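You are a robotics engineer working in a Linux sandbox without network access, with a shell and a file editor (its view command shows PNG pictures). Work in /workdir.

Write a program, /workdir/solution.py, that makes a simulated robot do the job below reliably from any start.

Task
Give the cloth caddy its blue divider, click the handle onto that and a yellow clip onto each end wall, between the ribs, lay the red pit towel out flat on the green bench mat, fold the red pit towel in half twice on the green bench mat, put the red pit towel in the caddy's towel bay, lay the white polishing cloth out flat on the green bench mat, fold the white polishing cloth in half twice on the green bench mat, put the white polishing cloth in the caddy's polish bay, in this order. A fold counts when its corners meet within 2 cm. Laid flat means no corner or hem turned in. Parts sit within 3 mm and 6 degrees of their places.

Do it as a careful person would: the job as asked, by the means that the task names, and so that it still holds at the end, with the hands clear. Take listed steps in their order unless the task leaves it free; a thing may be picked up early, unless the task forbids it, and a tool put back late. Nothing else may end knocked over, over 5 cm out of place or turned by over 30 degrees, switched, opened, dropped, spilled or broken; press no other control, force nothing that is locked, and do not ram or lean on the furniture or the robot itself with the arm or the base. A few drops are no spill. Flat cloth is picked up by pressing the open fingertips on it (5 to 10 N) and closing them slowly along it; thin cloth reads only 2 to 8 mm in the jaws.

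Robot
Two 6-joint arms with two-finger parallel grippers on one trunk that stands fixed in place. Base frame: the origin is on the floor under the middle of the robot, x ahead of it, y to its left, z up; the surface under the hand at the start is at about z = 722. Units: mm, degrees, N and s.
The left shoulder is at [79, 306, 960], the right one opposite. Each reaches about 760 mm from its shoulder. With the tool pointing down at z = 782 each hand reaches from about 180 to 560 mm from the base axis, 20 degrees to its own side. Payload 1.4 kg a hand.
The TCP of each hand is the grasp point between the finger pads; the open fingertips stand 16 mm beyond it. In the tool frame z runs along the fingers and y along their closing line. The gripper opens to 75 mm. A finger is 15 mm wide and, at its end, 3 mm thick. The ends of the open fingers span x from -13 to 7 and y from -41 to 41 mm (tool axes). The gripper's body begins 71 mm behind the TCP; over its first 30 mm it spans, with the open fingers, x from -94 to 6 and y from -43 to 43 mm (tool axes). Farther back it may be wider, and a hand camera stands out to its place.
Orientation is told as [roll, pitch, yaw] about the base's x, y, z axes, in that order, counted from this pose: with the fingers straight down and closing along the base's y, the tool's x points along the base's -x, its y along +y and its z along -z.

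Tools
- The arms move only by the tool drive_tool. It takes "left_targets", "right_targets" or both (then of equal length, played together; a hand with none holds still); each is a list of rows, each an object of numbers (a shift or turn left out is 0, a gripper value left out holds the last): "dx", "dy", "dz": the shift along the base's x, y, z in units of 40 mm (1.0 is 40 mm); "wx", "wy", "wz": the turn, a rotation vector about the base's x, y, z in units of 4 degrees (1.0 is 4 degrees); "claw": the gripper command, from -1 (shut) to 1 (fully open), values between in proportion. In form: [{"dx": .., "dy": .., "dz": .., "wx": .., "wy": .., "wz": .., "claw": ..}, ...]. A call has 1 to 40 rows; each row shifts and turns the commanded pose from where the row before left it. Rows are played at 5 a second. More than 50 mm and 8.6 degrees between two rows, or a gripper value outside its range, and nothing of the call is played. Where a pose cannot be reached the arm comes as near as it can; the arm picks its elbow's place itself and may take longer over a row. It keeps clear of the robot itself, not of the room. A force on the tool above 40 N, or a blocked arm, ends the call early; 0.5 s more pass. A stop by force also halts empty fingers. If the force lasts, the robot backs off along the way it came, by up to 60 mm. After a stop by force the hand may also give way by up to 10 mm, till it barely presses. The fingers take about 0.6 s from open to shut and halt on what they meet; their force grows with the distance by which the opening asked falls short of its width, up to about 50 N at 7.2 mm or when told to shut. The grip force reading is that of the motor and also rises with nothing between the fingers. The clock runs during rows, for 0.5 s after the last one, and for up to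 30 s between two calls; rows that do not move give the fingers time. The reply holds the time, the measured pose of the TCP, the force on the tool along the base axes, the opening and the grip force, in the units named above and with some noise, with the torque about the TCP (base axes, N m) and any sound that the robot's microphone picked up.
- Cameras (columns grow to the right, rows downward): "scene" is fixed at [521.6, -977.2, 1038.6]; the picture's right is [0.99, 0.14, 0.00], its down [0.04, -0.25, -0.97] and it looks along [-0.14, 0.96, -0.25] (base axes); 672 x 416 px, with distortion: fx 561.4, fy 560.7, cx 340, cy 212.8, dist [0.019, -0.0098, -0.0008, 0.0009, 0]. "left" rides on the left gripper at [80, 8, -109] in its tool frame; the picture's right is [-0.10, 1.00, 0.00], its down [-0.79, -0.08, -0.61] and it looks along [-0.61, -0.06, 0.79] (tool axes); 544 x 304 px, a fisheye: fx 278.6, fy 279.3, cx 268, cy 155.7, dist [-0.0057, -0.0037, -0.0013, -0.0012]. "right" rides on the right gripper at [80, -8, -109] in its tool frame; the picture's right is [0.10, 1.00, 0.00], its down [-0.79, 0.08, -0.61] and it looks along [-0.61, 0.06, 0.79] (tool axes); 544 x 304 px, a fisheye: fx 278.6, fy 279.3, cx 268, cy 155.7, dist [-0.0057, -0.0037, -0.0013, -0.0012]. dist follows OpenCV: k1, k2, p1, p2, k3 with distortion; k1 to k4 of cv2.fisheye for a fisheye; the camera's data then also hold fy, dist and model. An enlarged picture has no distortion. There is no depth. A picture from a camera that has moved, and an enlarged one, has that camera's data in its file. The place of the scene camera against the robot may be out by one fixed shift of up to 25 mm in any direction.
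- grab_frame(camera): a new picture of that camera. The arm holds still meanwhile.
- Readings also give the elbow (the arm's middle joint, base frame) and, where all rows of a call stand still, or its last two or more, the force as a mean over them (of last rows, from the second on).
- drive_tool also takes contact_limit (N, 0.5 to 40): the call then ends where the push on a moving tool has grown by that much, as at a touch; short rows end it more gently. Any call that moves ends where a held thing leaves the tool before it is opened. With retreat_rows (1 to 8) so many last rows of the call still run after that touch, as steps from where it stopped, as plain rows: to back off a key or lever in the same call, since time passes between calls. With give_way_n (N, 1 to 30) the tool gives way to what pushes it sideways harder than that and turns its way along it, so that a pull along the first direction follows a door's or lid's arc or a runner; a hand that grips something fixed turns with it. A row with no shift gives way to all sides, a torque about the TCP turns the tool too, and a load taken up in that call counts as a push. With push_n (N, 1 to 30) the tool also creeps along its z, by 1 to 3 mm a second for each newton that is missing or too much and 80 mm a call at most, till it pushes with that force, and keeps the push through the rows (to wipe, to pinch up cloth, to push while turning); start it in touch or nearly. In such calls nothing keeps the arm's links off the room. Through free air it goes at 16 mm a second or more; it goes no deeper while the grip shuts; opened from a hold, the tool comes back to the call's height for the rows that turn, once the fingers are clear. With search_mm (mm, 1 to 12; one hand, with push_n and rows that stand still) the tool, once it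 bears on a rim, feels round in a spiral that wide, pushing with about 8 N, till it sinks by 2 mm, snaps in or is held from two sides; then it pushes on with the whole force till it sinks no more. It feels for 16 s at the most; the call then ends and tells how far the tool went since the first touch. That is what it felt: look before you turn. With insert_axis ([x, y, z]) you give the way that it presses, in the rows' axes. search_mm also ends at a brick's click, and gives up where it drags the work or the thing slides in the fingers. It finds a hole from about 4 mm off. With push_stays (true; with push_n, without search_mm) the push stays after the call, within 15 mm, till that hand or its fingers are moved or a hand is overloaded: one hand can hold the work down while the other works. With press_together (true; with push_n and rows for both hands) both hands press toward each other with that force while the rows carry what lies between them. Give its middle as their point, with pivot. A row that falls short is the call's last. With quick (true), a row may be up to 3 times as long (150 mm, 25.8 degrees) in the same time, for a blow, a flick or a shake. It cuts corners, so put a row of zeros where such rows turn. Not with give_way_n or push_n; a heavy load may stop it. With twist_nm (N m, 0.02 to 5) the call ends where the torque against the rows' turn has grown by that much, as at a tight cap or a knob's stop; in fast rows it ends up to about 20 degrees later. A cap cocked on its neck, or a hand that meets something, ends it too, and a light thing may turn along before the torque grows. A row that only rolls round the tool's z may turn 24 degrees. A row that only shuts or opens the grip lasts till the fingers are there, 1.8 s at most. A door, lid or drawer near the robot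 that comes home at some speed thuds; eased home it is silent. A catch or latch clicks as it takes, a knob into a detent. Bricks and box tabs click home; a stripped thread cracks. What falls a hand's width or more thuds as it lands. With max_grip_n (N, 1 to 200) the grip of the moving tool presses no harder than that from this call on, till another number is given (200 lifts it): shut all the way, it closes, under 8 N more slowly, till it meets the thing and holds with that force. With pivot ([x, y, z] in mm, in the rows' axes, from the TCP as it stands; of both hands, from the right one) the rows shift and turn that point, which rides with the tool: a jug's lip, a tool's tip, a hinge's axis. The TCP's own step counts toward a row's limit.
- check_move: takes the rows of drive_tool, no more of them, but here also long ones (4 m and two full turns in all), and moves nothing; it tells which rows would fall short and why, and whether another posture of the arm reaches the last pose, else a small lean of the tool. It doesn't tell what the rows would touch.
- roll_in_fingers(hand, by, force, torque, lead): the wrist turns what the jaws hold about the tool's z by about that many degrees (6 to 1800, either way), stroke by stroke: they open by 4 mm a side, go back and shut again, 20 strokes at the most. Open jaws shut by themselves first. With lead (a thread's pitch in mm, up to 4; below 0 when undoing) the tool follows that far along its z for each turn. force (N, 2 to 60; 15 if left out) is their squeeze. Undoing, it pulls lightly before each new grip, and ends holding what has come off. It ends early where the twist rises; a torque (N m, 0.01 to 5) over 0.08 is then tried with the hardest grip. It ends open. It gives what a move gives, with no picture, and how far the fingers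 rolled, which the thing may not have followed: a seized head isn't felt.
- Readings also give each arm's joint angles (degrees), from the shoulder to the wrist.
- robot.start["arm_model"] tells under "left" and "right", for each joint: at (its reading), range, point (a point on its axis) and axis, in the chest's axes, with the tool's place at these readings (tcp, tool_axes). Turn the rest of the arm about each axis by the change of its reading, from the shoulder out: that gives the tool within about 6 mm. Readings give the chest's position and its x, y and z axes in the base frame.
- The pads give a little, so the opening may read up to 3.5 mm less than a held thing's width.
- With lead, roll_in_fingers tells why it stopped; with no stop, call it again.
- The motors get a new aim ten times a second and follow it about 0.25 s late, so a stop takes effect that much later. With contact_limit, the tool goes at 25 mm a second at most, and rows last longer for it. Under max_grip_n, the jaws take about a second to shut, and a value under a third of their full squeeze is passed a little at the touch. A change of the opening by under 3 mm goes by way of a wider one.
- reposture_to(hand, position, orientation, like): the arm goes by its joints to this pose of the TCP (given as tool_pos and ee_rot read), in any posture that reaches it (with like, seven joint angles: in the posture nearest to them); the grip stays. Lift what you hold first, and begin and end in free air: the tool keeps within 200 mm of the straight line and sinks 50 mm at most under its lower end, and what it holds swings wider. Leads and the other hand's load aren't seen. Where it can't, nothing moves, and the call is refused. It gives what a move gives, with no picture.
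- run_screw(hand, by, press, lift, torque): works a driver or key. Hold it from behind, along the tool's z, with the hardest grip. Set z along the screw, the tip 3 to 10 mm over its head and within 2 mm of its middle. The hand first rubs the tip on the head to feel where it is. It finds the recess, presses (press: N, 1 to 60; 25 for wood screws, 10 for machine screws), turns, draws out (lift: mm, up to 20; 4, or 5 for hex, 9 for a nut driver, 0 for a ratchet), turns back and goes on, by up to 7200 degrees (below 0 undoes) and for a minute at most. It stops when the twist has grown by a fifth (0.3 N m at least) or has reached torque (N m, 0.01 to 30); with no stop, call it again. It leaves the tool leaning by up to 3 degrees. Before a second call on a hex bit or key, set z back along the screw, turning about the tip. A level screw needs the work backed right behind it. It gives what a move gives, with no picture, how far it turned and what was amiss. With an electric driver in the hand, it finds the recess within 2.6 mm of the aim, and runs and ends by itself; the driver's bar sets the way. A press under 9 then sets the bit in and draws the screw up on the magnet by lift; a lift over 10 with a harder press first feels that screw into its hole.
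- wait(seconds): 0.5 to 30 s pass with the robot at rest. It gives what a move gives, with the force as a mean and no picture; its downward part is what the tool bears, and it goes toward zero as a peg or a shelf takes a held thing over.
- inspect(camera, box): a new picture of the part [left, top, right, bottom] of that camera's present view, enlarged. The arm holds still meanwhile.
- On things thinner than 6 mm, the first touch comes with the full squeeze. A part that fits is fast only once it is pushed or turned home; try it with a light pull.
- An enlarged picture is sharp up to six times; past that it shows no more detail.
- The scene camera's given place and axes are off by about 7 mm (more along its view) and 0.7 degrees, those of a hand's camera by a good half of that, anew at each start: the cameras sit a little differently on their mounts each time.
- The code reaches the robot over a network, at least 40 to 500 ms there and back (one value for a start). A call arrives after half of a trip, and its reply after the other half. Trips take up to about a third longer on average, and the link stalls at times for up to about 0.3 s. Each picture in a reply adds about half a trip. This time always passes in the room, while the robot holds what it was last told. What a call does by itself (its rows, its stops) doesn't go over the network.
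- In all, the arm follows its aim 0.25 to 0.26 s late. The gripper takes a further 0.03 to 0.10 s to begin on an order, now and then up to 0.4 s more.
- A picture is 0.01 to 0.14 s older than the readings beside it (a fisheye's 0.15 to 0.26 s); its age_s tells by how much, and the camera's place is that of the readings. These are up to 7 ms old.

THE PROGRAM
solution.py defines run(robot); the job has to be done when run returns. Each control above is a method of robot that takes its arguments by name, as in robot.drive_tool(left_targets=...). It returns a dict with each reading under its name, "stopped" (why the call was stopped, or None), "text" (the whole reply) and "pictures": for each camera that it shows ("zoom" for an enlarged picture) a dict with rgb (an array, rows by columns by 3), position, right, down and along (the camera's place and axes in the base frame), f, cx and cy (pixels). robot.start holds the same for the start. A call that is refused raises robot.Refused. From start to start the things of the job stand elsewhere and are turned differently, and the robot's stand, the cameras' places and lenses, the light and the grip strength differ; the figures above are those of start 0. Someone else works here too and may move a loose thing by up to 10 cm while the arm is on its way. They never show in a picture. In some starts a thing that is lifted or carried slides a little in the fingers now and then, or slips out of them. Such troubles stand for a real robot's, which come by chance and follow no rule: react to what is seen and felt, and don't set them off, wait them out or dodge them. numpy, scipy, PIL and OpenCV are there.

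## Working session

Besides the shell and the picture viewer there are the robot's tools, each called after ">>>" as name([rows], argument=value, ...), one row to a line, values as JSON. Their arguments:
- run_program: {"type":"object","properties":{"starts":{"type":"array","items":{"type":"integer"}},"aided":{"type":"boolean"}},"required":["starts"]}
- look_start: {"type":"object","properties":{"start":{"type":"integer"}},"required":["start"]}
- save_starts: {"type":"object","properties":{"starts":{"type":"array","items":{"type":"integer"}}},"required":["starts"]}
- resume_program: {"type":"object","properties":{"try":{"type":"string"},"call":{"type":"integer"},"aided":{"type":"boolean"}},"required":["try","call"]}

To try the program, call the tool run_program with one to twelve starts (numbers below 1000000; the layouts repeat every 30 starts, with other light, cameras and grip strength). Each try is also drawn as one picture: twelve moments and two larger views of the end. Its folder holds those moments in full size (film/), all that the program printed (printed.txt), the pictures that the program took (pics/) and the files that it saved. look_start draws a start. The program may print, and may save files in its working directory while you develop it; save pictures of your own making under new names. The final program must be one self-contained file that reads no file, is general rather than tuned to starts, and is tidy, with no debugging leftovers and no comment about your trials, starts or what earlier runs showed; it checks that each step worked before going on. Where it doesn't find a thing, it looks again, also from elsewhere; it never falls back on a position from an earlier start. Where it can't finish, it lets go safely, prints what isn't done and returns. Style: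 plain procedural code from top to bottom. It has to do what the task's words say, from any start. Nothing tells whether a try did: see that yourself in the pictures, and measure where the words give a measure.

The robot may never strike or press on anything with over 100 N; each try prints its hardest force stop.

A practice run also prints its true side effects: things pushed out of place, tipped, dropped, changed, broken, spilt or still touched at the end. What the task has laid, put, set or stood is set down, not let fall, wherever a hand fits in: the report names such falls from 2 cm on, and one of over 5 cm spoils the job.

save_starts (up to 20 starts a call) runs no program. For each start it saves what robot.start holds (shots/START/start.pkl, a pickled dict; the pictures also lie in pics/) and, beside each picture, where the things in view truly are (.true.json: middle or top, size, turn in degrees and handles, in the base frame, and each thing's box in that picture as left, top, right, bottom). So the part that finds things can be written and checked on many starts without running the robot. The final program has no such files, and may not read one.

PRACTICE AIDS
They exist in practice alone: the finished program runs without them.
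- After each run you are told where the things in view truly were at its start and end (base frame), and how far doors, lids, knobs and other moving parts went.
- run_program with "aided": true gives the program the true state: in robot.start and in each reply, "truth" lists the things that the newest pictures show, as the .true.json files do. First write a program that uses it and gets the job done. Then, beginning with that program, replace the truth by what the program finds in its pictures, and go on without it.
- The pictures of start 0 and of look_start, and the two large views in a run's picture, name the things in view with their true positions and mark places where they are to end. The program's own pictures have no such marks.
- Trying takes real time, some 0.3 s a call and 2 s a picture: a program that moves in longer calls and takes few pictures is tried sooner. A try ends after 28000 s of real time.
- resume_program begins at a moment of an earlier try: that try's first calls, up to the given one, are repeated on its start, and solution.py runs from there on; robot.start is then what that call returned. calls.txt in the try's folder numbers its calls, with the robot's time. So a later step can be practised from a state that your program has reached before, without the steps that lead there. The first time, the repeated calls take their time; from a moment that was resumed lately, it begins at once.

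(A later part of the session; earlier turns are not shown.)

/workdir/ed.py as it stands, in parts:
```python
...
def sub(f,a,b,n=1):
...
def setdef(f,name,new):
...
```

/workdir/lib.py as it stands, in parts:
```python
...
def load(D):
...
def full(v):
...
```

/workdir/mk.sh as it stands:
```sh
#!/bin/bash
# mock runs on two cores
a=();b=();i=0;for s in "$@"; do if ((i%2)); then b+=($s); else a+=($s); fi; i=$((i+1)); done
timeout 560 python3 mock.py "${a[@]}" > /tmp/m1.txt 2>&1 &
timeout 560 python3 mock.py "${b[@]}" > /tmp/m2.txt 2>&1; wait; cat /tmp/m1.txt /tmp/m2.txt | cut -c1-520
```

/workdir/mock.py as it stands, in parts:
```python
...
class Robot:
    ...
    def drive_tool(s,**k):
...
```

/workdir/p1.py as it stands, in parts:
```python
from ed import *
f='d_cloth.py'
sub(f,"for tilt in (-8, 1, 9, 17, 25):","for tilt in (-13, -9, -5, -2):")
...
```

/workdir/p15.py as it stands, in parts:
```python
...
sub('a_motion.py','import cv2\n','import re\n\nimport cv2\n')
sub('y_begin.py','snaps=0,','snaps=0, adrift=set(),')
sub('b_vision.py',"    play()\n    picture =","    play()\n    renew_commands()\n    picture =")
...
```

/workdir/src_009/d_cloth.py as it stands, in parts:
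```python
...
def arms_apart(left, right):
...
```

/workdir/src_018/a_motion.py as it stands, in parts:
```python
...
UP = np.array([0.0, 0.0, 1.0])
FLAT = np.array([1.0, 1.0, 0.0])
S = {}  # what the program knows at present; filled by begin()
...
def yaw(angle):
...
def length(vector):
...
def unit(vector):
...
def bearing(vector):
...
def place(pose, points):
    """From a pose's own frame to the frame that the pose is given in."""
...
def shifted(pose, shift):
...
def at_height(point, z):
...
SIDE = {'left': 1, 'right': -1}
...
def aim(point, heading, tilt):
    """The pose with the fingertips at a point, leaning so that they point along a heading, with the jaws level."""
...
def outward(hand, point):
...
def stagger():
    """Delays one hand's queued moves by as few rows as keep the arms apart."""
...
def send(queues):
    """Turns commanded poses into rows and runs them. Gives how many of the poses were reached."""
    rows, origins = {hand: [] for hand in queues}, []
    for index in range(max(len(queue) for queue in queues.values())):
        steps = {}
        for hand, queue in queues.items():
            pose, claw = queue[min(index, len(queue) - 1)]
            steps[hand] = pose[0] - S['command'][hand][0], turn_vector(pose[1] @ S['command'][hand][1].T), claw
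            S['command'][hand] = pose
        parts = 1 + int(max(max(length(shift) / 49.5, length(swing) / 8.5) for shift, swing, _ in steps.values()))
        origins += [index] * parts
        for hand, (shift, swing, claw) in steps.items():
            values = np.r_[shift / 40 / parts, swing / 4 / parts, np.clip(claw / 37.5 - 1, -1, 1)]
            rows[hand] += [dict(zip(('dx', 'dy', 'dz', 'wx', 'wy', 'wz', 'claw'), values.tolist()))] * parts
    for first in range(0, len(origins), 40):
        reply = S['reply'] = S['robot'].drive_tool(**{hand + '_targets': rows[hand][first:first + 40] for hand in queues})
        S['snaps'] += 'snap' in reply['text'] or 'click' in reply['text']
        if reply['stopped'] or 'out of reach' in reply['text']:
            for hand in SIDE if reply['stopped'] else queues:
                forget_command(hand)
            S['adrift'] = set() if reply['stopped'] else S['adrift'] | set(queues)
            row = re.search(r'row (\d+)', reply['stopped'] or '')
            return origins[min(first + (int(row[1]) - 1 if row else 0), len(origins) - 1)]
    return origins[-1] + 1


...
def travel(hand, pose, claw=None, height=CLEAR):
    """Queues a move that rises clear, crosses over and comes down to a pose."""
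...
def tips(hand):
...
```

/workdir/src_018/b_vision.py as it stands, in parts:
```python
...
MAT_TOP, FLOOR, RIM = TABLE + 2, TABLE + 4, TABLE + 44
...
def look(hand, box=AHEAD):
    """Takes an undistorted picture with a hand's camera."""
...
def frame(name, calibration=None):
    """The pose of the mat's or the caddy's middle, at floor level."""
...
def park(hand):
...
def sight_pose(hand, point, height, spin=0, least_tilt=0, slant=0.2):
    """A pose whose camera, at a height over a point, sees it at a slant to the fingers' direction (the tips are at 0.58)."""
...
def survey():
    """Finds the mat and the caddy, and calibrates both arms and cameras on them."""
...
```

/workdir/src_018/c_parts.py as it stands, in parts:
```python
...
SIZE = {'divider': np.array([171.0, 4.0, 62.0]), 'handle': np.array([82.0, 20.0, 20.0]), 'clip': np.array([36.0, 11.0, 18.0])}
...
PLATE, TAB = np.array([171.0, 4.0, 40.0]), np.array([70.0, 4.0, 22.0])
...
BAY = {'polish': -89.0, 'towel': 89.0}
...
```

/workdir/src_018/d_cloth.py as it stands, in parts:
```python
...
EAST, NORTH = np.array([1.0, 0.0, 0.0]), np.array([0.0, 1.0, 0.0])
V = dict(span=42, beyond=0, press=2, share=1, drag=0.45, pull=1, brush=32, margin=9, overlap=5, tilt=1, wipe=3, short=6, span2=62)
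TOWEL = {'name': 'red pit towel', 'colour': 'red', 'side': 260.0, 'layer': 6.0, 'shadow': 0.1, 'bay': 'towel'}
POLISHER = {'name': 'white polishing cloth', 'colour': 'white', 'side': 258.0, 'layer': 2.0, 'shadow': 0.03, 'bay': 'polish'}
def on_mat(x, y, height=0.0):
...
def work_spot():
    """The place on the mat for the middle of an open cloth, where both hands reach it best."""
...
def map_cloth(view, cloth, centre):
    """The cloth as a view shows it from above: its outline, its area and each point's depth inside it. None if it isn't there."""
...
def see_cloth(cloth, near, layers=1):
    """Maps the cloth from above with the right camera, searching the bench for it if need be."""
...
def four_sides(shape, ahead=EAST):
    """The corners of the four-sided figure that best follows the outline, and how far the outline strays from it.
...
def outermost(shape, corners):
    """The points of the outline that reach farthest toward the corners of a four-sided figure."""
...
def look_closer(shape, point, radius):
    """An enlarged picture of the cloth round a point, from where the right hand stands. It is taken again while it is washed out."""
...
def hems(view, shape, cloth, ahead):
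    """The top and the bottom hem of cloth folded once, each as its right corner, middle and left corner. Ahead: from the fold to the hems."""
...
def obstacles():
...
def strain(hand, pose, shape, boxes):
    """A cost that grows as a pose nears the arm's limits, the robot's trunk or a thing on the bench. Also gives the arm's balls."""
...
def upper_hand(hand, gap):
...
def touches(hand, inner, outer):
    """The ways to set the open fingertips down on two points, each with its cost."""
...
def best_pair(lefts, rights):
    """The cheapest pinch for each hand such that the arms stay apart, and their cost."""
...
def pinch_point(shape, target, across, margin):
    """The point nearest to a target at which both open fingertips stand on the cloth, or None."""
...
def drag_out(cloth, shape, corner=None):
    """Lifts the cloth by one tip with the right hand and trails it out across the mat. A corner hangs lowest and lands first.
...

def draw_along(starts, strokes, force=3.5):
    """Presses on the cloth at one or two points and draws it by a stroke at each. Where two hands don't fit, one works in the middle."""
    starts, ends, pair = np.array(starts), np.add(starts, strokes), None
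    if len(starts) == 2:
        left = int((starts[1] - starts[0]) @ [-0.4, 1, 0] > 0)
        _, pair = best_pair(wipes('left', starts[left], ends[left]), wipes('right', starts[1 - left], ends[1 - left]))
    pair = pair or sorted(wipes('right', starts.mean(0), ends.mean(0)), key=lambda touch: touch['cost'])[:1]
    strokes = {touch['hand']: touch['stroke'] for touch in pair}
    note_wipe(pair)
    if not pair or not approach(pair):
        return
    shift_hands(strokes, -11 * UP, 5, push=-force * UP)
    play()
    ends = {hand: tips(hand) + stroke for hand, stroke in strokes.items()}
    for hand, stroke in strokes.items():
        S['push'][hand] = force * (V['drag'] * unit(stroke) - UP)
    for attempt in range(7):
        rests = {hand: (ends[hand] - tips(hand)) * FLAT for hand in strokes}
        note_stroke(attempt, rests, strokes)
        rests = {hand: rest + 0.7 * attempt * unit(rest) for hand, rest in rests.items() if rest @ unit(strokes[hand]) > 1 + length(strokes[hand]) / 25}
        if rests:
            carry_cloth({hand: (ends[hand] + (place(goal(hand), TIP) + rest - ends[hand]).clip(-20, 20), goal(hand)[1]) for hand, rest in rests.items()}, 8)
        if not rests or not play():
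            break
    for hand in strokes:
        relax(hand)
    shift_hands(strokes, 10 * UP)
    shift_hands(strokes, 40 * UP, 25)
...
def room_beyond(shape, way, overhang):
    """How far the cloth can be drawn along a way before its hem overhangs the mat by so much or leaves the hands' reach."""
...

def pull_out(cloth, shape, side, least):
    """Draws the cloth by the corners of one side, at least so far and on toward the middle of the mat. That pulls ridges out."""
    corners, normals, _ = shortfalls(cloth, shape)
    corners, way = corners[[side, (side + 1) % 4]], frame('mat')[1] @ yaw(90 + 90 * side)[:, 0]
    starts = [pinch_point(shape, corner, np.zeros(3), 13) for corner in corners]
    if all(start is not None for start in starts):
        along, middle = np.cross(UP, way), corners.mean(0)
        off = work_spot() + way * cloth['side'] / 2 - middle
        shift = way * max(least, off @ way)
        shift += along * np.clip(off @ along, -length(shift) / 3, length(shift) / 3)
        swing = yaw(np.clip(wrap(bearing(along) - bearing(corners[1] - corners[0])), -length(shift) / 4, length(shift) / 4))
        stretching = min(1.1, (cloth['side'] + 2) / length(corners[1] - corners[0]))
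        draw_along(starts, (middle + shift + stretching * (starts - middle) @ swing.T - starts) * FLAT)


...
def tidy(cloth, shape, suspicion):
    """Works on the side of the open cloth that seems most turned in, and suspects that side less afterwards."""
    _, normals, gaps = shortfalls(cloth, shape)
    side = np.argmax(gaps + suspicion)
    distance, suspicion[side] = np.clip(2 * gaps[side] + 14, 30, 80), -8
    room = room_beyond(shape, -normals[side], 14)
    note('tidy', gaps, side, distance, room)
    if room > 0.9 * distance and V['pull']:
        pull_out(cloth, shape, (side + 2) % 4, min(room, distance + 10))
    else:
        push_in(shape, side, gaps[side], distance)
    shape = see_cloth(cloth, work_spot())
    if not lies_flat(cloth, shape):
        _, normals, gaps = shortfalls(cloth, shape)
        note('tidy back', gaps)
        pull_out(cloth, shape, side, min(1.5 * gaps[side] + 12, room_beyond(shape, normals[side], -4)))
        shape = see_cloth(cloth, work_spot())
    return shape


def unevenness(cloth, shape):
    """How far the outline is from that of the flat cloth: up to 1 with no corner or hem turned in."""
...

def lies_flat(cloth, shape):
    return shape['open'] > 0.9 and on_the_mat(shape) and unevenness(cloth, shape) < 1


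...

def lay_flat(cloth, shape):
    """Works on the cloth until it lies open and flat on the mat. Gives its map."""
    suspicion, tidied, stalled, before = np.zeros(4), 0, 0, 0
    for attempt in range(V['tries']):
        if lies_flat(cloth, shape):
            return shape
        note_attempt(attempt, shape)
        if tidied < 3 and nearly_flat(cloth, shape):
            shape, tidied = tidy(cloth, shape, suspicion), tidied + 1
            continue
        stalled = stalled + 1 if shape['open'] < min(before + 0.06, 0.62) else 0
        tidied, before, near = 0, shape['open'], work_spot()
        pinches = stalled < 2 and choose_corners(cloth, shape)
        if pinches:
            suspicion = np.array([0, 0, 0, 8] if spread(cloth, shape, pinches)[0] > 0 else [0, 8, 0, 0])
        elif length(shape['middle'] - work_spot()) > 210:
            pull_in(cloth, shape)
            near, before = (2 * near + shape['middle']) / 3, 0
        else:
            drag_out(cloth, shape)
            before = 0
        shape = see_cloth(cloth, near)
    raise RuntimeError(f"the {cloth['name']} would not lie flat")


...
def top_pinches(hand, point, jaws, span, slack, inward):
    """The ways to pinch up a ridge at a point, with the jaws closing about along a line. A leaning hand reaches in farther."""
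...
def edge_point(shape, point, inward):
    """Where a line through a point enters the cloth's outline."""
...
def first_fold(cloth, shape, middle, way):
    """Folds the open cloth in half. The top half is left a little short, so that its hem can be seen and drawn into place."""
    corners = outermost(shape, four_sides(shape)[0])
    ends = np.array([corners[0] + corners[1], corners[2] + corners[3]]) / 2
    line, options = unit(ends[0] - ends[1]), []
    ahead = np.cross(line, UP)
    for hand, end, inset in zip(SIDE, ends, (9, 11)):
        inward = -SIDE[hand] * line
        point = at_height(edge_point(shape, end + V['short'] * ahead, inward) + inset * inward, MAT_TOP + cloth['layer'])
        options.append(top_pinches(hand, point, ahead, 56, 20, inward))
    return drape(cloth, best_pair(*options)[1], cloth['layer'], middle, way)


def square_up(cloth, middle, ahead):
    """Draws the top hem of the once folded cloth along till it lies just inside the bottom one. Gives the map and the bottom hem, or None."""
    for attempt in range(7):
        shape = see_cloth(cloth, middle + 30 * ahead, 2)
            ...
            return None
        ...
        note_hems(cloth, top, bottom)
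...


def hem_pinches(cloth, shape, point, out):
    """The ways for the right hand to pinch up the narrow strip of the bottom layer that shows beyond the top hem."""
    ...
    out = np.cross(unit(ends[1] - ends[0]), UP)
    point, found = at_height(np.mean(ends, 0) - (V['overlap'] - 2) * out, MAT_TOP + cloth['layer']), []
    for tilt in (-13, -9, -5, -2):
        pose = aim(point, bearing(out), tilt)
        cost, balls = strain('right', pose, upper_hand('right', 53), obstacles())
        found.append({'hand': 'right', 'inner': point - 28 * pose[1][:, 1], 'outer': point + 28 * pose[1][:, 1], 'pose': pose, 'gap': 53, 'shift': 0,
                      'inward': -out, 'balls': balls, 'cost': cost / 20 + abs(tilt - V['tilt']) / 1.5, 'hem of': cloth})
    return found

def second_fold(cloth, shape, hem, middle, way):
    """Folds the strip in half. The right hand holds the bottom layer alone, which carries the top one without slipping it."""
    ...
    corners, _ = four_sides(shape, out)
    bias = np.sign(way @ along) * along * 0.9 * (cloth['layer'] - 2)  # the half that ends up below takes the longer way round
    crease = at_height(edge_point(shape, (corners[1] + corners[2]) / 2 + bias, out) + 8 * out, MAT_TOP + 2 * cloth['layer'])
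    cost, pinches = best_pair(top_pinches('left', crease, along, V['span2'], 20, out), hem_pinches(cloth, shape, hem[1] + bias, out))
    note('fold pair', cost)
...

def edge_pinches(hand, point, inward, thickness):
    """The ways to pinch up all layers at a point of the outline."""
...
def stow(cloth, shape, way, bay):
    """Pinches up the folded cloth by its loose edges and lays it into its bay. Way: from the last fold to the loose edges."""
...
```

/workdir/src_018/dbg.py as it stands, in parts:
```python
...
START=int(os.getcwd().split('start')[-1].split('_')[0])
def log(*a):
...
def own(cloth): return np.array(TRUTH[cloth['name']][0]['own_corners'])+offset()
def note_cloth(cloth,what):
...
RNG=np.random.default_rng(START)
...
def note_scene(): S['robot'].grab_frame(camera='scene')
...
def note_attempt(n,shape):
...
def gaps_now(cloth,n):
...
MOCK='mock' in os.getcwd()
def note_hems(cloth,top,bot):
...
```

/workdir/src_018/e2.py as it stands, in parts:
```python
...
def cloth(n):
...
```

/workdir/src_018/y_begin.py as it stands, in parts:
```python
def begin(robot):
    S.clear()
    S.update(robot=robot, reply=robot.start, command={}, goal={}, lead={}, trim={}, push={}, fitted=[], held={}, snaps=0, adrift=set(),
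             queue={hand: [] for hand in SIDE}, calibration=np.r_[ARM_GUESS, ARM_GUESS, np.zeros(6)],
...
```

View /workdir/v/a.png

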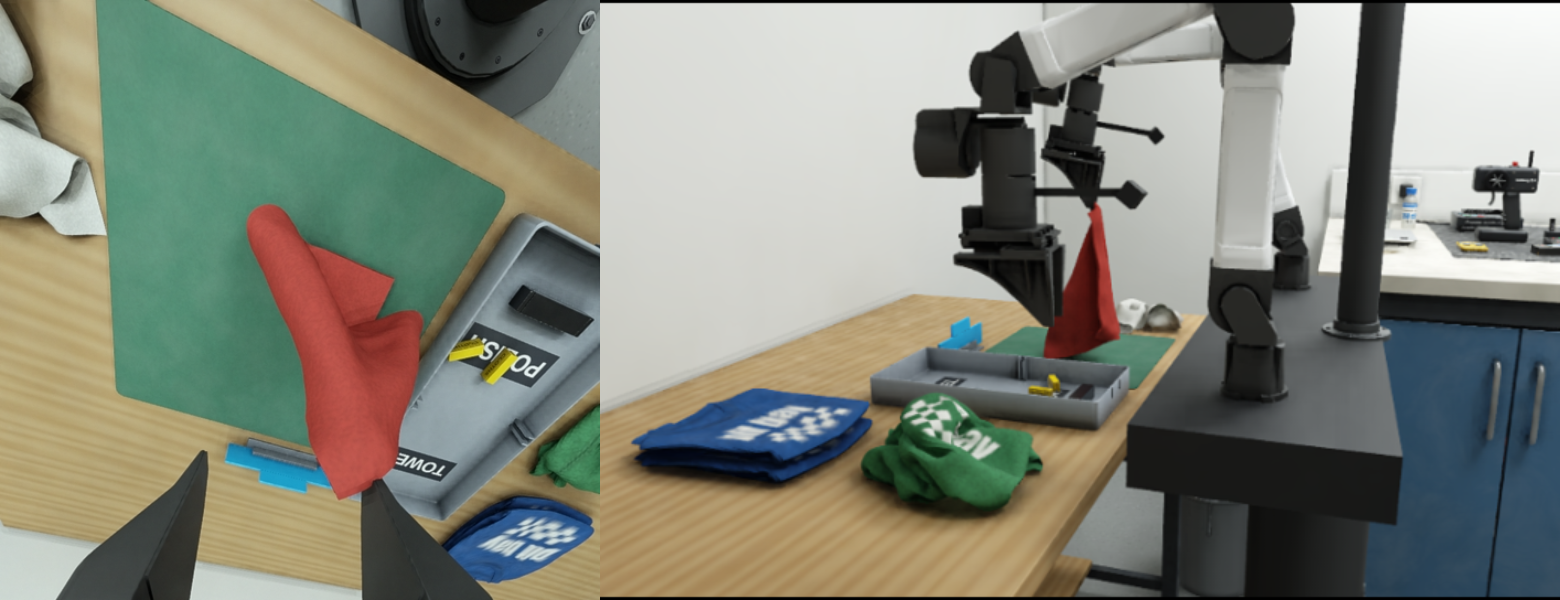

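```bash
cd /workdir && cat ed.py && cat mock.py | cut -c1-260
```

```text
import re
def sub(f,a,b,n=1):
    s=open('/workdir/src/'+f).read();assert s.count(a)>=1,(f,a);assert n==0 or s.count(a)==n,(f,a,s.count(a));open('/workdir/src/'+f,'w').write(s.replace(a,b))
def setdef(f,name,new):
    s=open('/workdir/src/'+f).read();m=re.search(r'^def '+name+r'\(.*?\n\n\n',s,re.S|re.M);assert m,name
    open('/workdir/src/'+f,'w').write(s[:m.start()]+(new.strip('\n')+'\n\n\n' if new.strip() else '')+s[m.end():])
"""Dry run of solution.py against a kinematic stand-in with a crude renderer (no physics)."""
import sys,os,pickle,json,time,copy,traceback,numpy as np,cv2
from scipy.spatial.transform import Rotation as Rot
M={};exec(open('/workdir/src/a_motion.py').read()+open('/workdir/src/b_vision.py').read(),M);globals().update({k:v for k,v in M.items() if k[0]!='_'})
class Robot:
    class Refused(Exception): pass
    def __init__(s,n):
        s.start=pickle.load(open(f'/workdir/shots/{n%30}/start.pkl','rb'));th={};s.rng=np.random.default_rng(n)
        for c in ['scene','left','right']:
            for t in json.load(open(f'/workdir/shots/{n%30}/pics/000_{c}.true.json'))['things']: th[(t['name'],str(t.get('centre')))]=t
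        s.start['truth']=list(th.values());s.st={k:copy.deepcopy(v) for k,v in s.start.items() if k!='pictures'};s.st['text']='';s.n=0;s.low=1e9;s.lim={};s.near={}
        s.cmd={h:(np.array(s.st[h+'_tool_pos']),Rot.from_euler('xyz',s.st[h+'_ee_rot'],degrees=True).as_matrix()@DOWN) for h in SIDE}
        s.q={h:inverse(h,s.cmd[h]) for h in SIDE};s.err={h:ARM_GUESS+ARM_SPREAD*s.rng.normal(size=21)*.8 for h in SIDE}
        s.mount={h:compose(invert(s.cmd[h]),picture_pose(s.start['pictures'][h])) for h in SIDE}
        T={t['name']:t for t in s.st['truth']};s.T=T;s.cad=np.array(T['cloth caddy']['centre'])*FLAT;s.mat=s.cad+[-25,-268,0]
        s.parts=[dict(name=t['name'],pose=(np.array(t['centre']),yaw(t['yaw'])),size=np.array(t['size']),held=None) for t in s.st['truth'] if t['name'] in('blue divider','carrying handle','yellow label clip')]
        s.cloth={k:np.array(T[k]['corners'])*FLAT+726*UP for k in('red pit towel','white polishing cloth') if k in T};s.hold={};s.done={k:0 for k in s.cloth}
    def true(s,h): return compose(base_error(h,s.err[h]),forward(h,s.q[h]+joint_error(s.err[h],s.q[h])-PLAY*np.tanh((inverse(h,s.cmd[h])-s.q[h])/.3)))
    def room(s,h):
        t=s.true(h);r=place(t,TIP)[2]-724.5+40*(s.st[h+'_opening']<2)
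        for P in s.parts:
            if P['held'] and P['held'][0]==h:
                c=compose(t,P['held'][1])[0];x,y,_=abs(c-s.cad);k=P['name'][0]
                r=min(r,c[2]-(757 if k=='b' else 788 if k=='c' and x<6 and y<20 else 761 if k=='y' and x>160 and y<20 else 733))
        if len(s.hold)==2:
            d=length(place(s.true('left'),TIP)-place(s.true('right'),TIP));s.d0=getattr(s,'d0',None) or d;r=min(r,s.d0+4-d+(99 if getattr(s,'long',0) and s.row<s.rows-5 else 0))
        else: s.d0=None
        return r
    def upd(s):
        for P,t in zip(s.parts,[t for t in s.st['truth'] if t['name'] in('blue divider','carrying handle','yellow label clip')]): t['centre']=P['pose'][0].tolist();t['yaw']=bearing(P['pose'][1][:,0])
    def reply(s): s.upd();s.n+=1;assert s.n<3000;return dict(copy.deepcopy(s.st),pictures={})
    def wait(s,seconds): s.st['time_s']+=seconds;return s.reply()
    def reposture_to(s,hand,position,orientation,like=None):
        s.cmd[hand]=(np.array(position),Rot.from_euler('xyz',orientation,degrees=True).as_matrix()@DOWN);return s.drive_tool(**{hand+'_targets':[{}]})
    def relay(s,k):
        s.done[k]+=1;a=129;who=[x.name for x in traceback.extract_stack()];m=s.mat[:2]+[np.clip(418-s.mat[0],-24,24),8];o=.5
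        l,r=(place(s.true(h),TIP) for h in SIDE);sq=np.array([[-a,a],[a,a],[a,-a],[-a,-a]])
        if 'drape' in who: R=yaw(bearing(l-r)-90);b=a if length(l-r)>170 else a/2-2;p=((l+r)/2+np.array([[-30,b,0],[96,b,0],[96,-b,0],[-30,-b,0]])@R.T)[:,:2]
        elif 'fold_over' in who: p=sq/2+r[:2]+[12,-19]
        elif 'stow' in who:
            t=min(l,r,key=lambda t:t[2]);p=sq/2.05+(s.mat[:2]+[-20,20] if t[1]<s.mat[1]+165 else s.cad[:2]+[89 if k[0]=='r' else -89,0])
        elif 'pull_in' in who or 'drag_out' in who: p=np.array([[-130,60],[-70,60],[-50,130],[110,-60],[60,-110]])+m
        elif 'spread' in who: p=(sq+np.roll([[22,0],[0,0],[0,0],[12,0]],0,0))@yaw(90*s.rng.integers(4)+5)[:2,:2]+m+[s.rng.choice([-20,20]),0];s.w=0
        else: s.w=getattr(s,'w',0)+1;p=sq+m if s.w>1 else s.cloth[k][:,:2]
        s.cloth[k]=np.c_[p,[727]*len(p)];s.T[k]['own_corners']=s.cloth[k][:4].tolist();s.T[k]['lies_open']=o
    def drive_tool(s,**k):
        ns={len(k[h+'_targets']) for h in SIDE if h+'_targets' in k};assert len(ns)==1 and 1<=min(ns)<=40,ns
        s.st['text']='';s.long=min(ns)>8;s.d0=getattr(s,'d0',None);json.dumps(k,allow_nan=False);q=3 if k.get('quick') else 1
        for i in range(min(ns)):
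          s.row,s.rows=i,min(ns)
          for h in SIDE:
            if h+'_targets' not in k: continue
            r=k[h+'_targets'][i]
            d=40*np.array([r.get(a,0) for a in('dx','dy','dz')],float);w=4*np.array([r.get(a,0) for a in('wx','wy','wz')],float)
            assert np.linalg.norm(d)<=50*q and np.linalg.norm(w)<=8.6*q and abs(r.get('claw',0))<=1,(d,w)
            s.cmd[h]=(s.cmd[h][0]+d,turn(w)@s.cmd[h][1]);c=inverse(h,s.cmd[h]);b=(DEAD_BAND-PLAY)*s.rng.uniform(.9,1.2,6)
            if (c<JOINT_LOW-[5,5,12,5,5,5]).any() or (c>JOINT_HIGH+3.9).any(): s.lim.setdefault('>'.join([x.name for x in traceback.extract_stack()][3:-4]),(s.n,h,c.round().tolist()))
            q0=s.q[h].copy();q1=np.clip(q0,c-b,c+b);r0=s.room(h)
            for a_ in np.arange(1,11)/10 if r0<60 else [1]:
                s.q[h]=q0+a_*(q1-q0)
                if s.room(h)<min(0,r0)-1e-9: a_-=.1;s.q[h]=q0+a_*(q1-q0);break
            if a_<1:
                for P in s.parts:
                    if P['held'] and P['name'][0]!='b' and P['pose'][0][2]>750 and not P.get('snap') and s.st[h+'_opening']<30: P['snap']=1;s.st['text']='heard: snap'
            p,R=forward(h,s.q[h]);t=s.true(h);tip=place(t,TIP);s.low=min(s.low,tip[2])
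            s.st[h+'_tool_pos']=list(p.round(1));s.st[h+'_ee_rot']=list(Rot.from_matrix(R@DOWN).as_euler('xyz',degrees=True).round(1))
            if 'claw' in r:
                g=37.5*(r['claw']+1)
                for P in s.parts:
                    wd=abs(t[1][:,1]@P['pose'][1]).round()@np.minimum(P['size'],70)
                    if P['held'] and P['held'][0]==h:
                        if g>wd: P['held']=None
                        else: g=wd-1;P['pose']=compose(t,P['held'][1])
                    elif g<wd<=s.st[h+'_opening'] and (abs(local(P['pose'],tip))<P['size']/2+6).all(): P['held']=(h,compose(invert(t),P['pose']));g=wd-1
                if g<3 and h not in s.hold and s.st[h+'_opening']>=3 and tip[2]<740:
                    for n_,C in s.cloth.items():
                        if cv2.pointPolygonTest(np.float32(C[:,:2]),tuple(map(float,tip[:2])),True)>-25: s.hold[h]=n_
                if h in s.hold:
                    if g>8:
                        n_=s.hold.pop(h)
                        if not s.hold: s.relay(n_)
                    else: g=3
                s.st[h+'_opening']=g;s.st[h+'_grasp_force']=20.*(h in s.hold)
          B={h:arm_balls(h,inverse(h,s.cmd[h])) for h in SIDE};who='>'.join([x.name for x in traceback.extract_stack()][3:-4])
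          for nm,val,lim in(('arms',arms_apart(B['left'],B['right']).min(),14),('beam',min(map(trunk_room,B.values())),5)):
            if val<s.near.get((nm,who),(lim,))[0]: s.near[nm,who]=(round(val),s.n+1,i)
        s.st['time_s']+=.2*min(ns)+.8
        w=[x.name for x in traceback.extract_stack()]
        if w[-5]=='draw_along' and 'tidy' in w: s.relay(min(s.cloth,key=lambda k:length((s.cloth[k].mean(0)-s.mat)*FLAT)))
        if 'search_mm' in k: s.cmd={h:forward(h,s.q[h]) if h+'_targets' in k else s.cmd[h] for h in SIDE}
        return s.reply()
    def grab_frame(s,camera): s.n+=1;return dict(stopped=None,text='',truth=s.st['truth'],pictures={camera:s.start['pictures'][camera]})
    def inspect(s,camera,box):
        h=camera;s.n+=1;s.st['time_s']+=.4
        if h=='scene': return dict(stopped=None,text='',truth=s.st['truth'],pictures={'zoom':s.start['pictures'][h]})
        a=(np.array([[x,y] for x in np.linspace(box[0],box[2],3) for y in np.linspace(box[1],box[3],3)])-[268,155.7])/278.6;r=length(a)[:,None]+1e-9;a=a/r*np.tan(r)
        f=544/np.ptp(a,axis=0).max();c=272-f*(a.max(0)+a.min(0))/2;e=s.err[h];t=s.true(h)
        v=dict(camera=compose(t,(s.mount[h][0]+e[6:9],turn(e[9:12])@s.mount[h][1])),f=f*3,centre=(c-.4)*3+1);im=np.full((1632,1632,3),190,np.uint8)
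        def draw(P,col,hull=True):
            P=np.array(P,float)
            if hull: P=(P[:,None,None]+(P[None,:,None]-P[:,None,None])*np.linspace(0,1,30)[:,None]).reshape(-1,3);P=P[local(v['camera'],P)[:,2]>15]
            if len(P)>2: u=project(v,P).round().astype(np.int32);cv2.fillPoly(im,[cv2.convexHull(u) if hull else u],col)
        draw(box_corners([700,1800,0],s.mat+[155,200,722]),(205,170,115));draw(box_corners([320,330,0],s.mat+724*UP),(85,145,112))
        draw(box_corners(CADDY,s.cad+743.8*UP),(165,168,172))
        for x in(-69,109): draw(box_corners(LABEL,s.cad+[x,0,726.6]),(70,70,72))
        draw(box_corners([40,130,4],s.cad+[165,-193,724]),(130,130,132))
        for n_,C in s.cloth.items(): draw(C,(205,75,68) if n_[0]=='r' else (215,215,210),False)
        for P in sorted(s.parts,key=lambda P:-length(P['pose'][0]-v['camera'][0])):
            if P['name'][0]=='b': [draw(place(P['pose'],b),(30,165,210)) for b in(box_corners([171,4,40],[0,0,-11]),box_corners([70,4,22],[0,0,20]))]
            else: draw(place(P['pose'],box_corners(P['size']-.6)),(45,44,43) if P['name'][0]=='c' else (235,205,45))
        for sd in(-1,1): draw(place(t,finger_points(s.st[h+'_opening'],sd)[::1][[0,2,15,17,-1,-3,-16,-18]]*[1,1,1]-np.array([[0,0,0],[0,sd*1.4,0]]+[[0,0,0]]*2+[[0,sd*12,0],[0,0,0],[0,sd*12,0],[0,0,0]])),(65,65,63))
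        im=cv2.GaussianBlur(cv2.resize(im,(544,544),interpolation=cv2.INTER_AREA),(0,0),.7);cv2.imwrite('pics/%03d_zoom.png'%s.n,im[...,::-1])
        p,R=compose(forward(h,s.q[h]),s.mount[h])
        return dict(stopped=None,text='',truth=s.st['truth'],pictures={'zoom':dict(rgb=im,position=p,right=R[:,0],down=R[:,1],along=R[:,2],f=f,cx=c[0],cy=c[1])})
for n in map(int,sys.argv[1:]):
    d=f'/tmp/mock_start{n}';os.system(f'rm -rf {d}; mkdir -p {d}/pics');os.chdir(d);G={'__name__':'solution'};t=time.time()
    exec(compile(open('/workdir/solution.py').read(),'/workdir/solution.py','exec'),G);r=Robot(n)
    try: G['run'](r)
    except Exception: traceback.print_exc()
    print(n,'calls',r.n,'sim s',round(r.st['time_s']),'lowest',round(r.low),'cpu',round(time.time()-t,1),list(r.lim.items())[:2],r.near,flush=True);os.system('grep -B3 Error log.txt|grep -v "\\^"|tail -3')
```

```bash
cd /workdir && cat > p19.py <<'E'
from ed import *
f='d_cloth.py'
sub('a_motion.py',"S['robot'].drive_tool(**{hand","S['robot'].drive_tool(max_grip_n=S['squeeze'], **{hand")
sub('y_begin.py',"snaps=0,","snaps=0, squeeze=200,")
sub(f,"span2=62)","span2=62, hem='margin', jog=3)")
setdef(f,'wipes','''
def wipes(hand, start, end, square):
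    """The ways to press the shut fingertips on a point and draw them to another, each with its cost. Square: with a finger's back ahead."""
    found, shape, boxes = [], upper_hand(hand, 0), obstacles()
    for angle in [bearing(end - start)] if square else outward(hand, start) + np.array([0, 45, 70, 90, 110, 135]):
        for touch in touches(hand, start - 2 * yaw(angle)[:, 0], start + 2 * yaw(angle)[:, 0]):
            cost, _ = strain(hand, shifted(touch['pose'], end - start), shape, boxes)
            found += [dict(touch, stroke=(end - start) * FLAT, cost=touch['cost'] + min(cost, 300) / 30)]
    return found
''')
sub(f,"def draw_along(starts, strokes, force=3.5):","def draw_along(starts, strokes, force=5, square=False):")
sub(f,"wipes('left', starts[left], ends[left]), wipes('right', starts[1 - left], ends[1 - left])","wipes('left', starts[left], ends[left], square), wipes('right', starts[1 - left], ends[1 - left], square)")
sub(f,"wipes('right', starts.mean(0), ends.mean(0))","wipes('right', starts.mean(0), ends.mean(0), square)")
sub(f,"ends = {hand: tips(hand) + stroke for hand","ends = {hand: tips(hand) + stroke + 0.7 * force * unit(stroke) for hand")
sub(f,"rests = {hand: rest + 0.7 * attempt * unit(rest) for hand, rest in rests.items() if rest @ unit(strokes[hand]) > 1 + length(strokes[hand]) / 25}",
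 "rests = {hand: rest * min(1, 8 / length(rest) if attempt > 1 else 1) for hand, rest in rests.items() if rest @ unit(strokes[hand]) > 2.5}")
setdef(f,'pull_out','''
def pull_out(cloth, shape, side, least):
    """Draws the cloth by the corners of one side, at least so far and on toward the middle of the mat. That pulls ridges out."""
    corners = outermost(shape, four_sides(shape)[0])
    ends, others, way = corners[[side, (side + 1) % 4]], corners[[side - 1, side - 2]], frame('mat')[1] @ yaw(90 + 90 * side)[:, 0]
    starts = [pinch_point(shape, corner, np.zeros(3), 13) for corner in ends]
    if all(start is not None for start in starts):
        along, now = np.cross(UP, way), ends @ way
        line = max(now.mean() + least, work_spot() @ way + cloth['side'] / 2, (others @ way).max() + cloth['side'] + 6)
        shifts = np.maximum(min(line, now.max() + room_beyond(shape, way, 14 if least else -2)) - now, 3)
        across = np.clip((work_spot() - ends.mean(0)) @ along, -shifts.min() / 3, shifts.min() / 3)
        slack = np.clip(cloth['side'] + 1 - length(ends[1] - ends[0]), 0, 24)
        draw_along(starts, np.outer(shifts, way) + np.outer([across - slack / 2, across + slack / 2], along))
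''')
sub(f,"pull_out(cloth, shape, side, min(1.5 * gaps[side] + 12, room_beyond(shape, normals[side], -4)))","pull_out(cloth, shape, side, 0)")
sub(f,"if room > 0.9 * distance and V['pull']:","if room > 0.9 * distance:")
sub(f,"""    for hand, end, inset in zip(SIDE, ends, (9, 11)):
        inward = -SIDE[hand] * line
        point = at_height(edge_point(shape, end + V['short'] * ahead, inward)""","""    for hand, end, inset in zip(SIDE, ends, (9, 11)):
        inward = -SIDE[hand] * line
        point = at_height(edge_point(shape, end + (V['short'] - 1.5 * SIDE[hand]) * ahead, inward)""")
setdef(f,'square_up','''
def push_edge(shape, point, inward, depth):
    """Pushes the cloth's edge in with the back of a finger that slides on the mat. That evens out layers that overhang lower ones."""
    edge = shape['outline'][np.abs((shape['outline'] - point) @ np.cross(inward, UP)) < 11]
    start = at_height(point + (((edge - point) @ inward).min(initial=20) - 13) * inward, MAT_TOP)
    draw_along([start], (depth + 10) * inward, V['jog'], True)


def square_up(cloth, middle, ahead):
    """Brings the top hem of the once folded cloth to lie just inside the bottom one. Gives the map and the bottom hem, or None."""
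    for attempt in range(5):
        shape = see_cloth(cloth, middle + 30 * ahead, 2)
        if not 0.44 < shape['open'] < 0.66 or four_sides(shape, ahead)[1] > 40:
            return None
        top, bottom = hems(look_closer(shape, shape['middle'] + 45 * ahead, 160), shape, cloth, ahead)
        note_hems(cloth, top, bottom)
        along = unit(top[2] - top[0])
        out, limp = np.cross(along, UP), cloth['layer'] < 4
        margins, points = (bottom - top) @ out, top + np.outer([14, 0, -14], along)
        strokes = (bottom - top) * FLAT - np.outer([4, 10, 4], out)
        astray = [index for index in (0, 2) if length(strokes[index]) > (9 if limp else 13)]
        if margins[::2].min() < -5 and attempt < 2:
            for point, margin in zip(points, np.linspace(*margins[::2], 3)):
                if margin < -4:
                    push_edge(shape, point, -out, 3 - margin)
        elif astray and attempt < 2:
            draw_along(points[astray] - 16 * out + cloth['layer'] * UP, strokes[astray], V['wipe'])
        elif V['hem'] == 'margin' and not 5 + 2 * limp < margins[1] < 16 and attempt < 4:
            draw_along([top[1] - 18 * out + cloth['layer'] * UP], (10 - margins[1]) * 1.2 * out, V['wipe'])
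        else:
            return shape, bottom
''')
sub(f,"""    point, found = at_height(np.mean(ends, 0) - (V['overlap'] - 2) * out, MAT_TOP + cloth['layer']), []
""","""    point, found = at_height(np.mean(ends, 0) - (V['overlap'] - 2) * out, MAT_TOP + cloth['layer']), []
    if V['hem'] == 'both':
        return [dict(pinch, force=9) for pinch in top_pinches('right', point - 5 * out + cloth['layer'] * UP, np.cross(UP, out), 66, 0, -out)]
    if V['hem'] == 'across':
        return [dict(touch, inward=-out, shift=0.6, force=8) for touch in touches('right', point - 44 * out, at_height(point + 9 * out, MAT_TOP))]
""")
sub(f,"""    bias = np.sign(way @ along) * along * 0.9 * (cloth['layer'] - 2)  # the half that ends up below takes the longer way round
""","")
sub(f,"(corners[1] + corners[2]) / 2 + bias, out)","(corners[1] + corners[2]) / 2, out)")
sub(f,"hem[1] + bias, out)","hem[1], out)")
sub(f,"def edge_pinches(",'''def even_out(shape, ahead, which, depth):
    """Pushes one of the two loose edges of the twice folded cloth in, next to the corners."""
    corners, _ = four_sides(shape, ahead)
    along, inward = unit(corners[[0, 2]] - corners[3])[::1 - 2 * which]
    push_edge(shape, corners[3] + (22 - 5 * which) * along, inward, depth)


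def edge_pinches(''')
sub(f,"        if V['hem'] == 'xx'","",0) if 0 else None
E
python3 p19.py && python3 - <<'E'
from lib import *
def note(*a): pass
L,Vs=load('runs/018_start91')
v=[v for v in Vs if 'cloth' in v and v['call']<=86][-1];cl=v['cloth'];v=full(v);shape=map_cloth(v,cl,at_height(work_spot(),726))
c=outermost(shape,four_sides(shape)[0]);print(c,frame('mat')[0],frame('caddy')[0])
ends=np.array([c[0]+c[1],c[2]+c[3]])/2;line=unit(ends[0]-ends[1]);ahead=np.cross(line,UP)
for hand,end in zip(SIDE,ends):
    inward=-SIDE[hand]*line;p=at_height(edge_point(shape,end+6*ahead,inward)+9*inward,726);o=top_pinches(hand,p,ahead,56,20,inward);print(hand,p,len(o),sorted(x['cost'] for x in o)[:3])
E
```

```text
[[ 542.3  -55.0  726.0]
 [ 289.6  -55.4  726.0]
 [ 289.4 -305.3  726.0]
 [ 542.8 -305.5  726.0]] [ 384.7 -223.1    0.0] [408.0  44.0   0.0]
left [422.0 -63.5 726.0] 1 [np.float64(4.885794532339084)]
right [ 422.1 -297.5  726.0] 92 [0.0, 0.0, 0.4]
```

```bash
cd /workdir && cat > p20.py <<'E'
from ed import *
f='d_cloth.py'
sub(f,"def lay_flat(",'''def misplacement(shape):
    """The side by which to draw the open cloth toward its working place, or None if it lies near enough."""
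    x, y, _ = work_spot() - shape['middle']
    excess = np.array([y - 24, -x - 24, -y - 14, x - 30])
    return excess.argmax() if excess.max() > 0 else None


def lay_flat(''')
sub(f,"""        if lies_flat(cloth, shape):
            return shape
        note_attempt(attempt, shape)
""","""        if lies_flat(cloth, shape, 1 + 0.15 * tidied):
            if misplacement(shape) is None:
                return shape
            pull_out(cloth, shape, misplacement(shape), 0)
            shape = see_cloth(cloth, work_spot())
            continue
        note_attempt(attempt, shape)
""")
sub(f,"def lies_flat(cloth, shape):","def lies_flat(cloth, shape, limit=1):")
sub(f,"unevenness(cloth, shape) < 1","unevenness(cloth, shape) < limit")
E
python3 p20.py; cat > src/e12.py <<'E'
LIMIT=2150
class Late(Exception): pass
def late(t):
    if time.time()-T0>t or S['reply']['time_s']>t*.5: raise Late()
def draw(n,shape):
    late(1600)
    V['span'],V['beyond']=[(44,0),(56,0)][RNG.integers(2)]
    V['press'],V['share']=[(2,1),(2,-1)][RNG.integers(2)];S['squeeze']=int(RNG.choice([12,22,200]))
    log('--- op',n,S['reply']['time_s'],*[V[k] for k in('span','share')],S['squeeze'])
def stow_variant(real):
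    V['stow']=RNG.choice(['mid','loose','crease']);V['at']=30 if V['stow']=='mid' else 45
    V['press'],V['share'],V['on']=0,.5,6;S['squeeze']=int(RNG.choice([14,25]))
    log('===== stow',S['reply']['time_s'],'real' if real else 'trial',V['stow'],S['squeeze'])
def stack(cloth,m,w,what):
    shape=see_cloth(cloth,m,4);c=four_sides(shape,w)[0];look_closer(shape,(2*c[3]+c.mean(0))/3,85)
    o=own(cloth)[V['order']];B=np.c_[w,np.cross(w,UP)];q=(o-V.setdefault('o0',o[1]))@B
    log('STACK',what,'gap',round(gaps_now(cloth,2)),*q.round().astype(int),'z',(o[:,2]-724).round().astype(int),TRUTH[cloth['name']][0]['lies_open']);return shape,o,q
def do(cloth,last):
    V.update(tries=12,draw=draw,hybrid=True);S['cloth']=cloth;shape=see_cloth(cloth,on_mat(70,-250))
    for round_ in range(4):
        if round_:
            late(1500);V['span']=44;log('===== unfold',S['reply']['time_s']);shape=see_cloth(cloth,work_spot())
            if shape['open']<.7: drag_out(cloth,shape,on_mat(90,-160));shape=see_cloth(cloth,work_spot())
        try: shape=lay_flat(cloth,shape);log('FLAT')
        except RuntimeError as e:
            log(e);shape=see_cloth(cloth,work_spot())
            if shape['open']<.93: continue
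        red=cloth['colour']=='red';k=(START//2+last+round_)%6
        hem=(['margin','both','across']*2 if red else ['margin','across','margin']*2)[k]
        V.update(overlap=4.5,tilt=-9,wipe=RNG.choice([4,7]),span2=66,hem=hem,short=4 if hem=='margin' and k<3 else -3,brush=30,jog=RNG.choice([2,5]),margin=10)
        S['squeeze']=int(RNG.choice([14,25]))
        late(1800);log('===== fold',cloth['colour'],S['reply']['time_s'],hem,{k:V[k] for k in('short','wipe','jog')},S['squeeze'])
        way=frame('mat')[1]@yaw(155)[:,0];mid=on_mat(np.clip(395-frame('mat')[0][0],-38,5),12);V['T']=list(np.argsort(own(cloth)[:,0])[2:])
        if not first_fold(cloth,shape,mid,way): continue
        got=square_up(cloth,mid,-way)
        if not got: continue
        late(1950);V['brush']=8;log('===== fold2',S['reply']['time_s'])
        w=yaw(16)[:,0];m2=mid+[0,10,0];V['loose']=3;V.pop('o0',0)
        if not second_fold(cloth,*got,m2,-w): continue
        shape,o,q=stack(cloth,m2,w,'fold')
        if gaps_now(cloth,2)>75 and not MOCK: continue
        for i in range(5):
            late(2020);rec=q.max(0)-q[3];over=np.array([q[j]-q[k] for j in range(4) for k in range(j)]).max(0)
            if i<2 or over.max()>7:
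                k=i if i<2 else int(over.argmax());depth=np.clip(np.ptp(q[:,k])+6,14,45);even_out(shape,w,k,depth);what='jog%d %d'%(k,depth)
            elif rec.max()>8:
                k=int(rec.argmax());out=np.cross(w,UP);what='wipe%d %d'%(k,rec[k]+12)
                draw_along([at_height(o[3]-20*(w+out),MAT_TOP+3.5*cloth['layer'])],min(rec[k]+12,35)*[w,out][k],V['wipe'])
            else: break
            shape,o,q=stack(cloth,m2,w,what)
        note_scene()
        if time.time()-T0<1850 and last:
            stow_variant(False);m2=on_mat(-20,20);stow(cloth,shape,w,m2);shape=see_cloth(cloth,m2,4)
            w=yaw(45)@unit((own(cloth).mean(0)-shape['middle'])*FLAT) if not MOCK else w
        late(2040);stow_variant(True);bay=place(frame('caddy'),[BAY[cloth['bay']],0,FLOOR]);stow(cloth,shape,w,bay)
        park('right');travel('left',sight_pose('left',bay,260),75);stagger();look('left');note_cloth(cloth,'stowed')
        return True
def main(robot):
    begin(robot);survey()
    S['holder']=((on_mat(190,75,30),np.eye(3)),np.array([30.,180,64]))
    S['fitted']=[((np.array([0,0,746.]),yaw(90)),PLATE),((np.array([0,0,777.]),yaw(90)),TAB),((np.array([0,0,788.]),yaw(90)),SIZE['handle'])]
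    jobs=[POLISHER,TOWEL][::1 if START%2 else -1]
    try:
        if do(jobs[0],False): late(1400);do(jobs[1],True)
    except Late: log('LATE')
E
./build.sh e12 && ./mk.sh 120 121 122 123 124 127; grep -c . /tmp/mock_start12*/log.txt; grep -E "=====|STACK|wipe" /tmp/mock_start124/log.txt | cut -c1-120 | head -24
```

```text
120 calls 293 sim s 693 lowest 684 cpu 22.9 [] {('arms', 'do>lay_flat>tidy>see_cloth>look>look'): (-4, 54, 9)}
122 calls 237 sim s 557 lowest 691 cpu 18.6 [] {}
124 calls 281 sim s 685 lowest 685 cpu 22.1 [] {}
121 calls 237 sim s 577 lowest 683 cpu 19.3 [('do>lay_flat>tidy>pull_out>draw_along', (151, 'left', [-72.0, 93.0, 22.0, 67.0, 91.0, 15.0]))] {('beam', 'do>lay_flat>tidy>pull_out>draw_along'): (-4, 158, 2)}
123 calls 231 sim s 562 lowest 683 cpu 19.2 [('do>lay_flat>tidy>pull_out>draw_along', (146, 'left', [-73.0, 93.0, 25.0, 13.0, 91.0, -1.0]))] {('beam', 'do>second_fold>drape>pinch_up'): (2, 74, 2), ('beam', 'do>lay_flat>tidy>pull_out>draw_along'): (-7, 152, 0)}
127 calls 240 sim s 565 lowest 697 cpu 18.6 [] {('arms', 'do>lay_flat>tidy>see_cloth>look>look'): (9, 50, 4)}
/tmp/mock_start120/log.txt:299
/tmp/mock_start121/log.txt:234
/tmp/mock_start122/log.txt:236
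/tmp/mock_start123/log.txt:230
/tmp/mock_start124/log.txt:289
/tmp/mock_start127/log.txt:237
47 wipe [('l', [-108, -22], [6.0, 63.0], 30), ('r', [103, -49], [6.0, 63.0], 0)]
53 ===== fold red 120.8 across {'short': -3.0, 'wipe': 7.0, 'jog': 5.0} 25
64 wipe [('r', [-37, -95], [19.0, -9.0], 0)]
71 ===== fold2 166.2
71 ===== unfold 166.2
90 wipe [('l', [58, 108], [-65.0, 6.0], 30), ('r', [30, -104], [-65.0, 6.0], 0)]
96 ===== fold red 242.0 margin {'short': -3.0, 'wipe': 7.0, 'jog': 2.0} 25
106 ===== fold2 270.2
121 STACK fold gap 177 [126  -2] [0 0] [  -2 -125] [ 124 -127] z [3 3 3 3] 0.5
121 wipe [('r', [78, 6], [-53.0, -16.0], 0)]
128 STACK jog0 45 gap 177 [126  -2] [0 0] [  -2 -125] [ 124 -127] z [3 3 3 3] 0.5
128 wipe [('r', [58, -39], [-16.0, 53.0], 0)]
135 STACK jog1 45 gap 177 [126  -2] [0 0] [  -2 -125] [ 124 -127] z [3 3 3 3] 0.5
135 wipe [('r', [78, 6], [-53.0, -16.0], 0)]
142 STACK jog0 45 gap 177 [126  -2] [0 0] [  -2 -125] [ 124 -127] z [3 3 3 3] 0.5
142 wipe [('r', [78, 6], [-53.0, -16.0], 0)]
149 STACK jog0 45 gap 177 [126  -2] [0 0] [  -2 -125] [ 124 -127] z [3 3 3 3] 0.5
149 wipe [('r', [79, 6], [-53.0, -16.0], 0)]
156 STACK jog0 45 gap 177 [126  -2] [0 0] [  -2 -125] [ 124 -127] z [3 3 3 3] 0.5
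157 ===== stow 376.4 real mid 25
187 wipe [('l', [8, 122], [54.0, -4.0], 30), ('r', [-21, -96], [54.0, -4.0], 0)]
193 ===== fold white 476.6 margin {'short': -3.0, 'wipe': 7.0, 'jog': 5.0} 25
204 wipe [('r', [-35, -97], [19.0, -9.0], 0)]
211 ===== fold2 522.0
```

```bash
cd /workdir && python3 - <<'E'
from ed import *
sub('d_cloth.py',"found += [dict(touch, stroke=(end - start) * FLAT, cost=touch['cost'] + min(cost, 300) / 30)]","found += [dict(touch, stroke=(end - start) * FLAT, cost=touch['cost'] + min(cost, 300) / 30)] * feasible")
sub('d_cloth.py',"""    found, shape, boxes = [], upper_hand(hand, 0), obstacles()
    for angle in [bearing""","""    found, shape, boxes = [], upper_hand(hand, 0), obstacles()
    feasible = any(strain(hand, aim(end, outward(hand, end), tilt), shape, boxes)[0] < 90 for tilt in (0, 22, 36, 48))
    for angle in [bearing""")
E
python3 - <<'E'
from lib import *
def note(*a): pass
for s,c in((92,128),(91,136),(115,121),(119,275),(107,280),(101,313)):
    L,Vs=load(f'runs/018_start{s}')
    v=[v for v in Vs if 'cloth' in v and v['call']<=c][-1];cl=v['cloth'];v=full(v);shape=map_cloth(v,cl,at_height(work_spot(),726))
    out=yaw(-25)[:,0];C,_=four_sides(shape,out);along=unit(C[0]-C[3]);out=np.cross(along,UP)
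    crease=at_height(edge_point(shape,(C[1]+C[2])/2,out)+8*out,730);ls=top_pinches('left',crease,along,66,20,out)
    r=[]
    for V['hem'] in('margin','both','across'):
        V['tilt']=-9;rs=hem_pinches(cl,shape,(C[0]+C[3])/2,out)
        r.append((len(rs),round(max(arms_apart(a['balls'],b['balls']).min() for a in ls for b in rs)),round(float(best_pair(ls,rs)[0]),1)))
    p=(C[0]+C[3])/2
    for h in(8,14,20):
        rs=touches('right',p-44*out+h*UP,p+9*out);r.append(round(max(arms_apart(a['balls'],b['balls']).min() for a in ls for b in rs)))
    print(s,len(ls),r)
E
```

```text
92 42 [(4, 59, 1.7), (10, 52, 2.4), (11, 18, 10.2), 20, 21, 22]
91 31 [(4, 38, 3.4), (9, 2, inf), (14, 4, inf), 9, 13, 15]
115 18 [(4, 30, 5.1), (11, 42, 5.4), (14, -2, inf), 1, 2, 3]
119 29 [(4, 36, 7.5), (9, 22, 4.8), (11, 10, inf), 13, 15, 16]
107 35 [(4, 37, 4.1), (9, 11, inf), (11, 6, inf), 10, 11, 13]
101 32 [(4, 43, 2.6), (11, 51, 3.1), (13, -2, inf), 2, 5, 7]
```

```bash
cd /workdir && python3 - <<'E'
from ed import *
f='d_cloth.py'
s=open('src/'+f).read();a=s.index("    if V['hem'] == 'both':");b=s.index("    for tilt in (-13, -9")
open('src/'+f,'w').write(s[:a]+"    both = V['hem'] == 'both'\n    point = point + both * (cloth['layer'] * UP - 11 * out)\n"+s[b:])
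sub(f,"'gap': 53, 'shift': 0,","'gap': 53 + 10 * both, 'shift': 0,")
sub(f,"/ 1.5, 'hem of': cloth})","/ 1.5, **({'force': 10} if both else {'hem of': cloth})})")
sub('e12.py',"(['margin','both','across']*2 if red else ['margin','across','margin']*2)[k]","(['margin','both','margin','both','margin','both'] if red else ['margin','both','margin','margin','margin','margin'])[k]")
E
./build.sh e12 && ./mk.sh 122 123
```

```text
122 calls 237 sim s 557 lowest 691 cpu 18.7 [] {}
123 calls 233 sim s 558 lowest 703 cpu 19.0 [] {('beam', 'do>second_fold>drape>pinch_up'): (5, 73, 15)}
```

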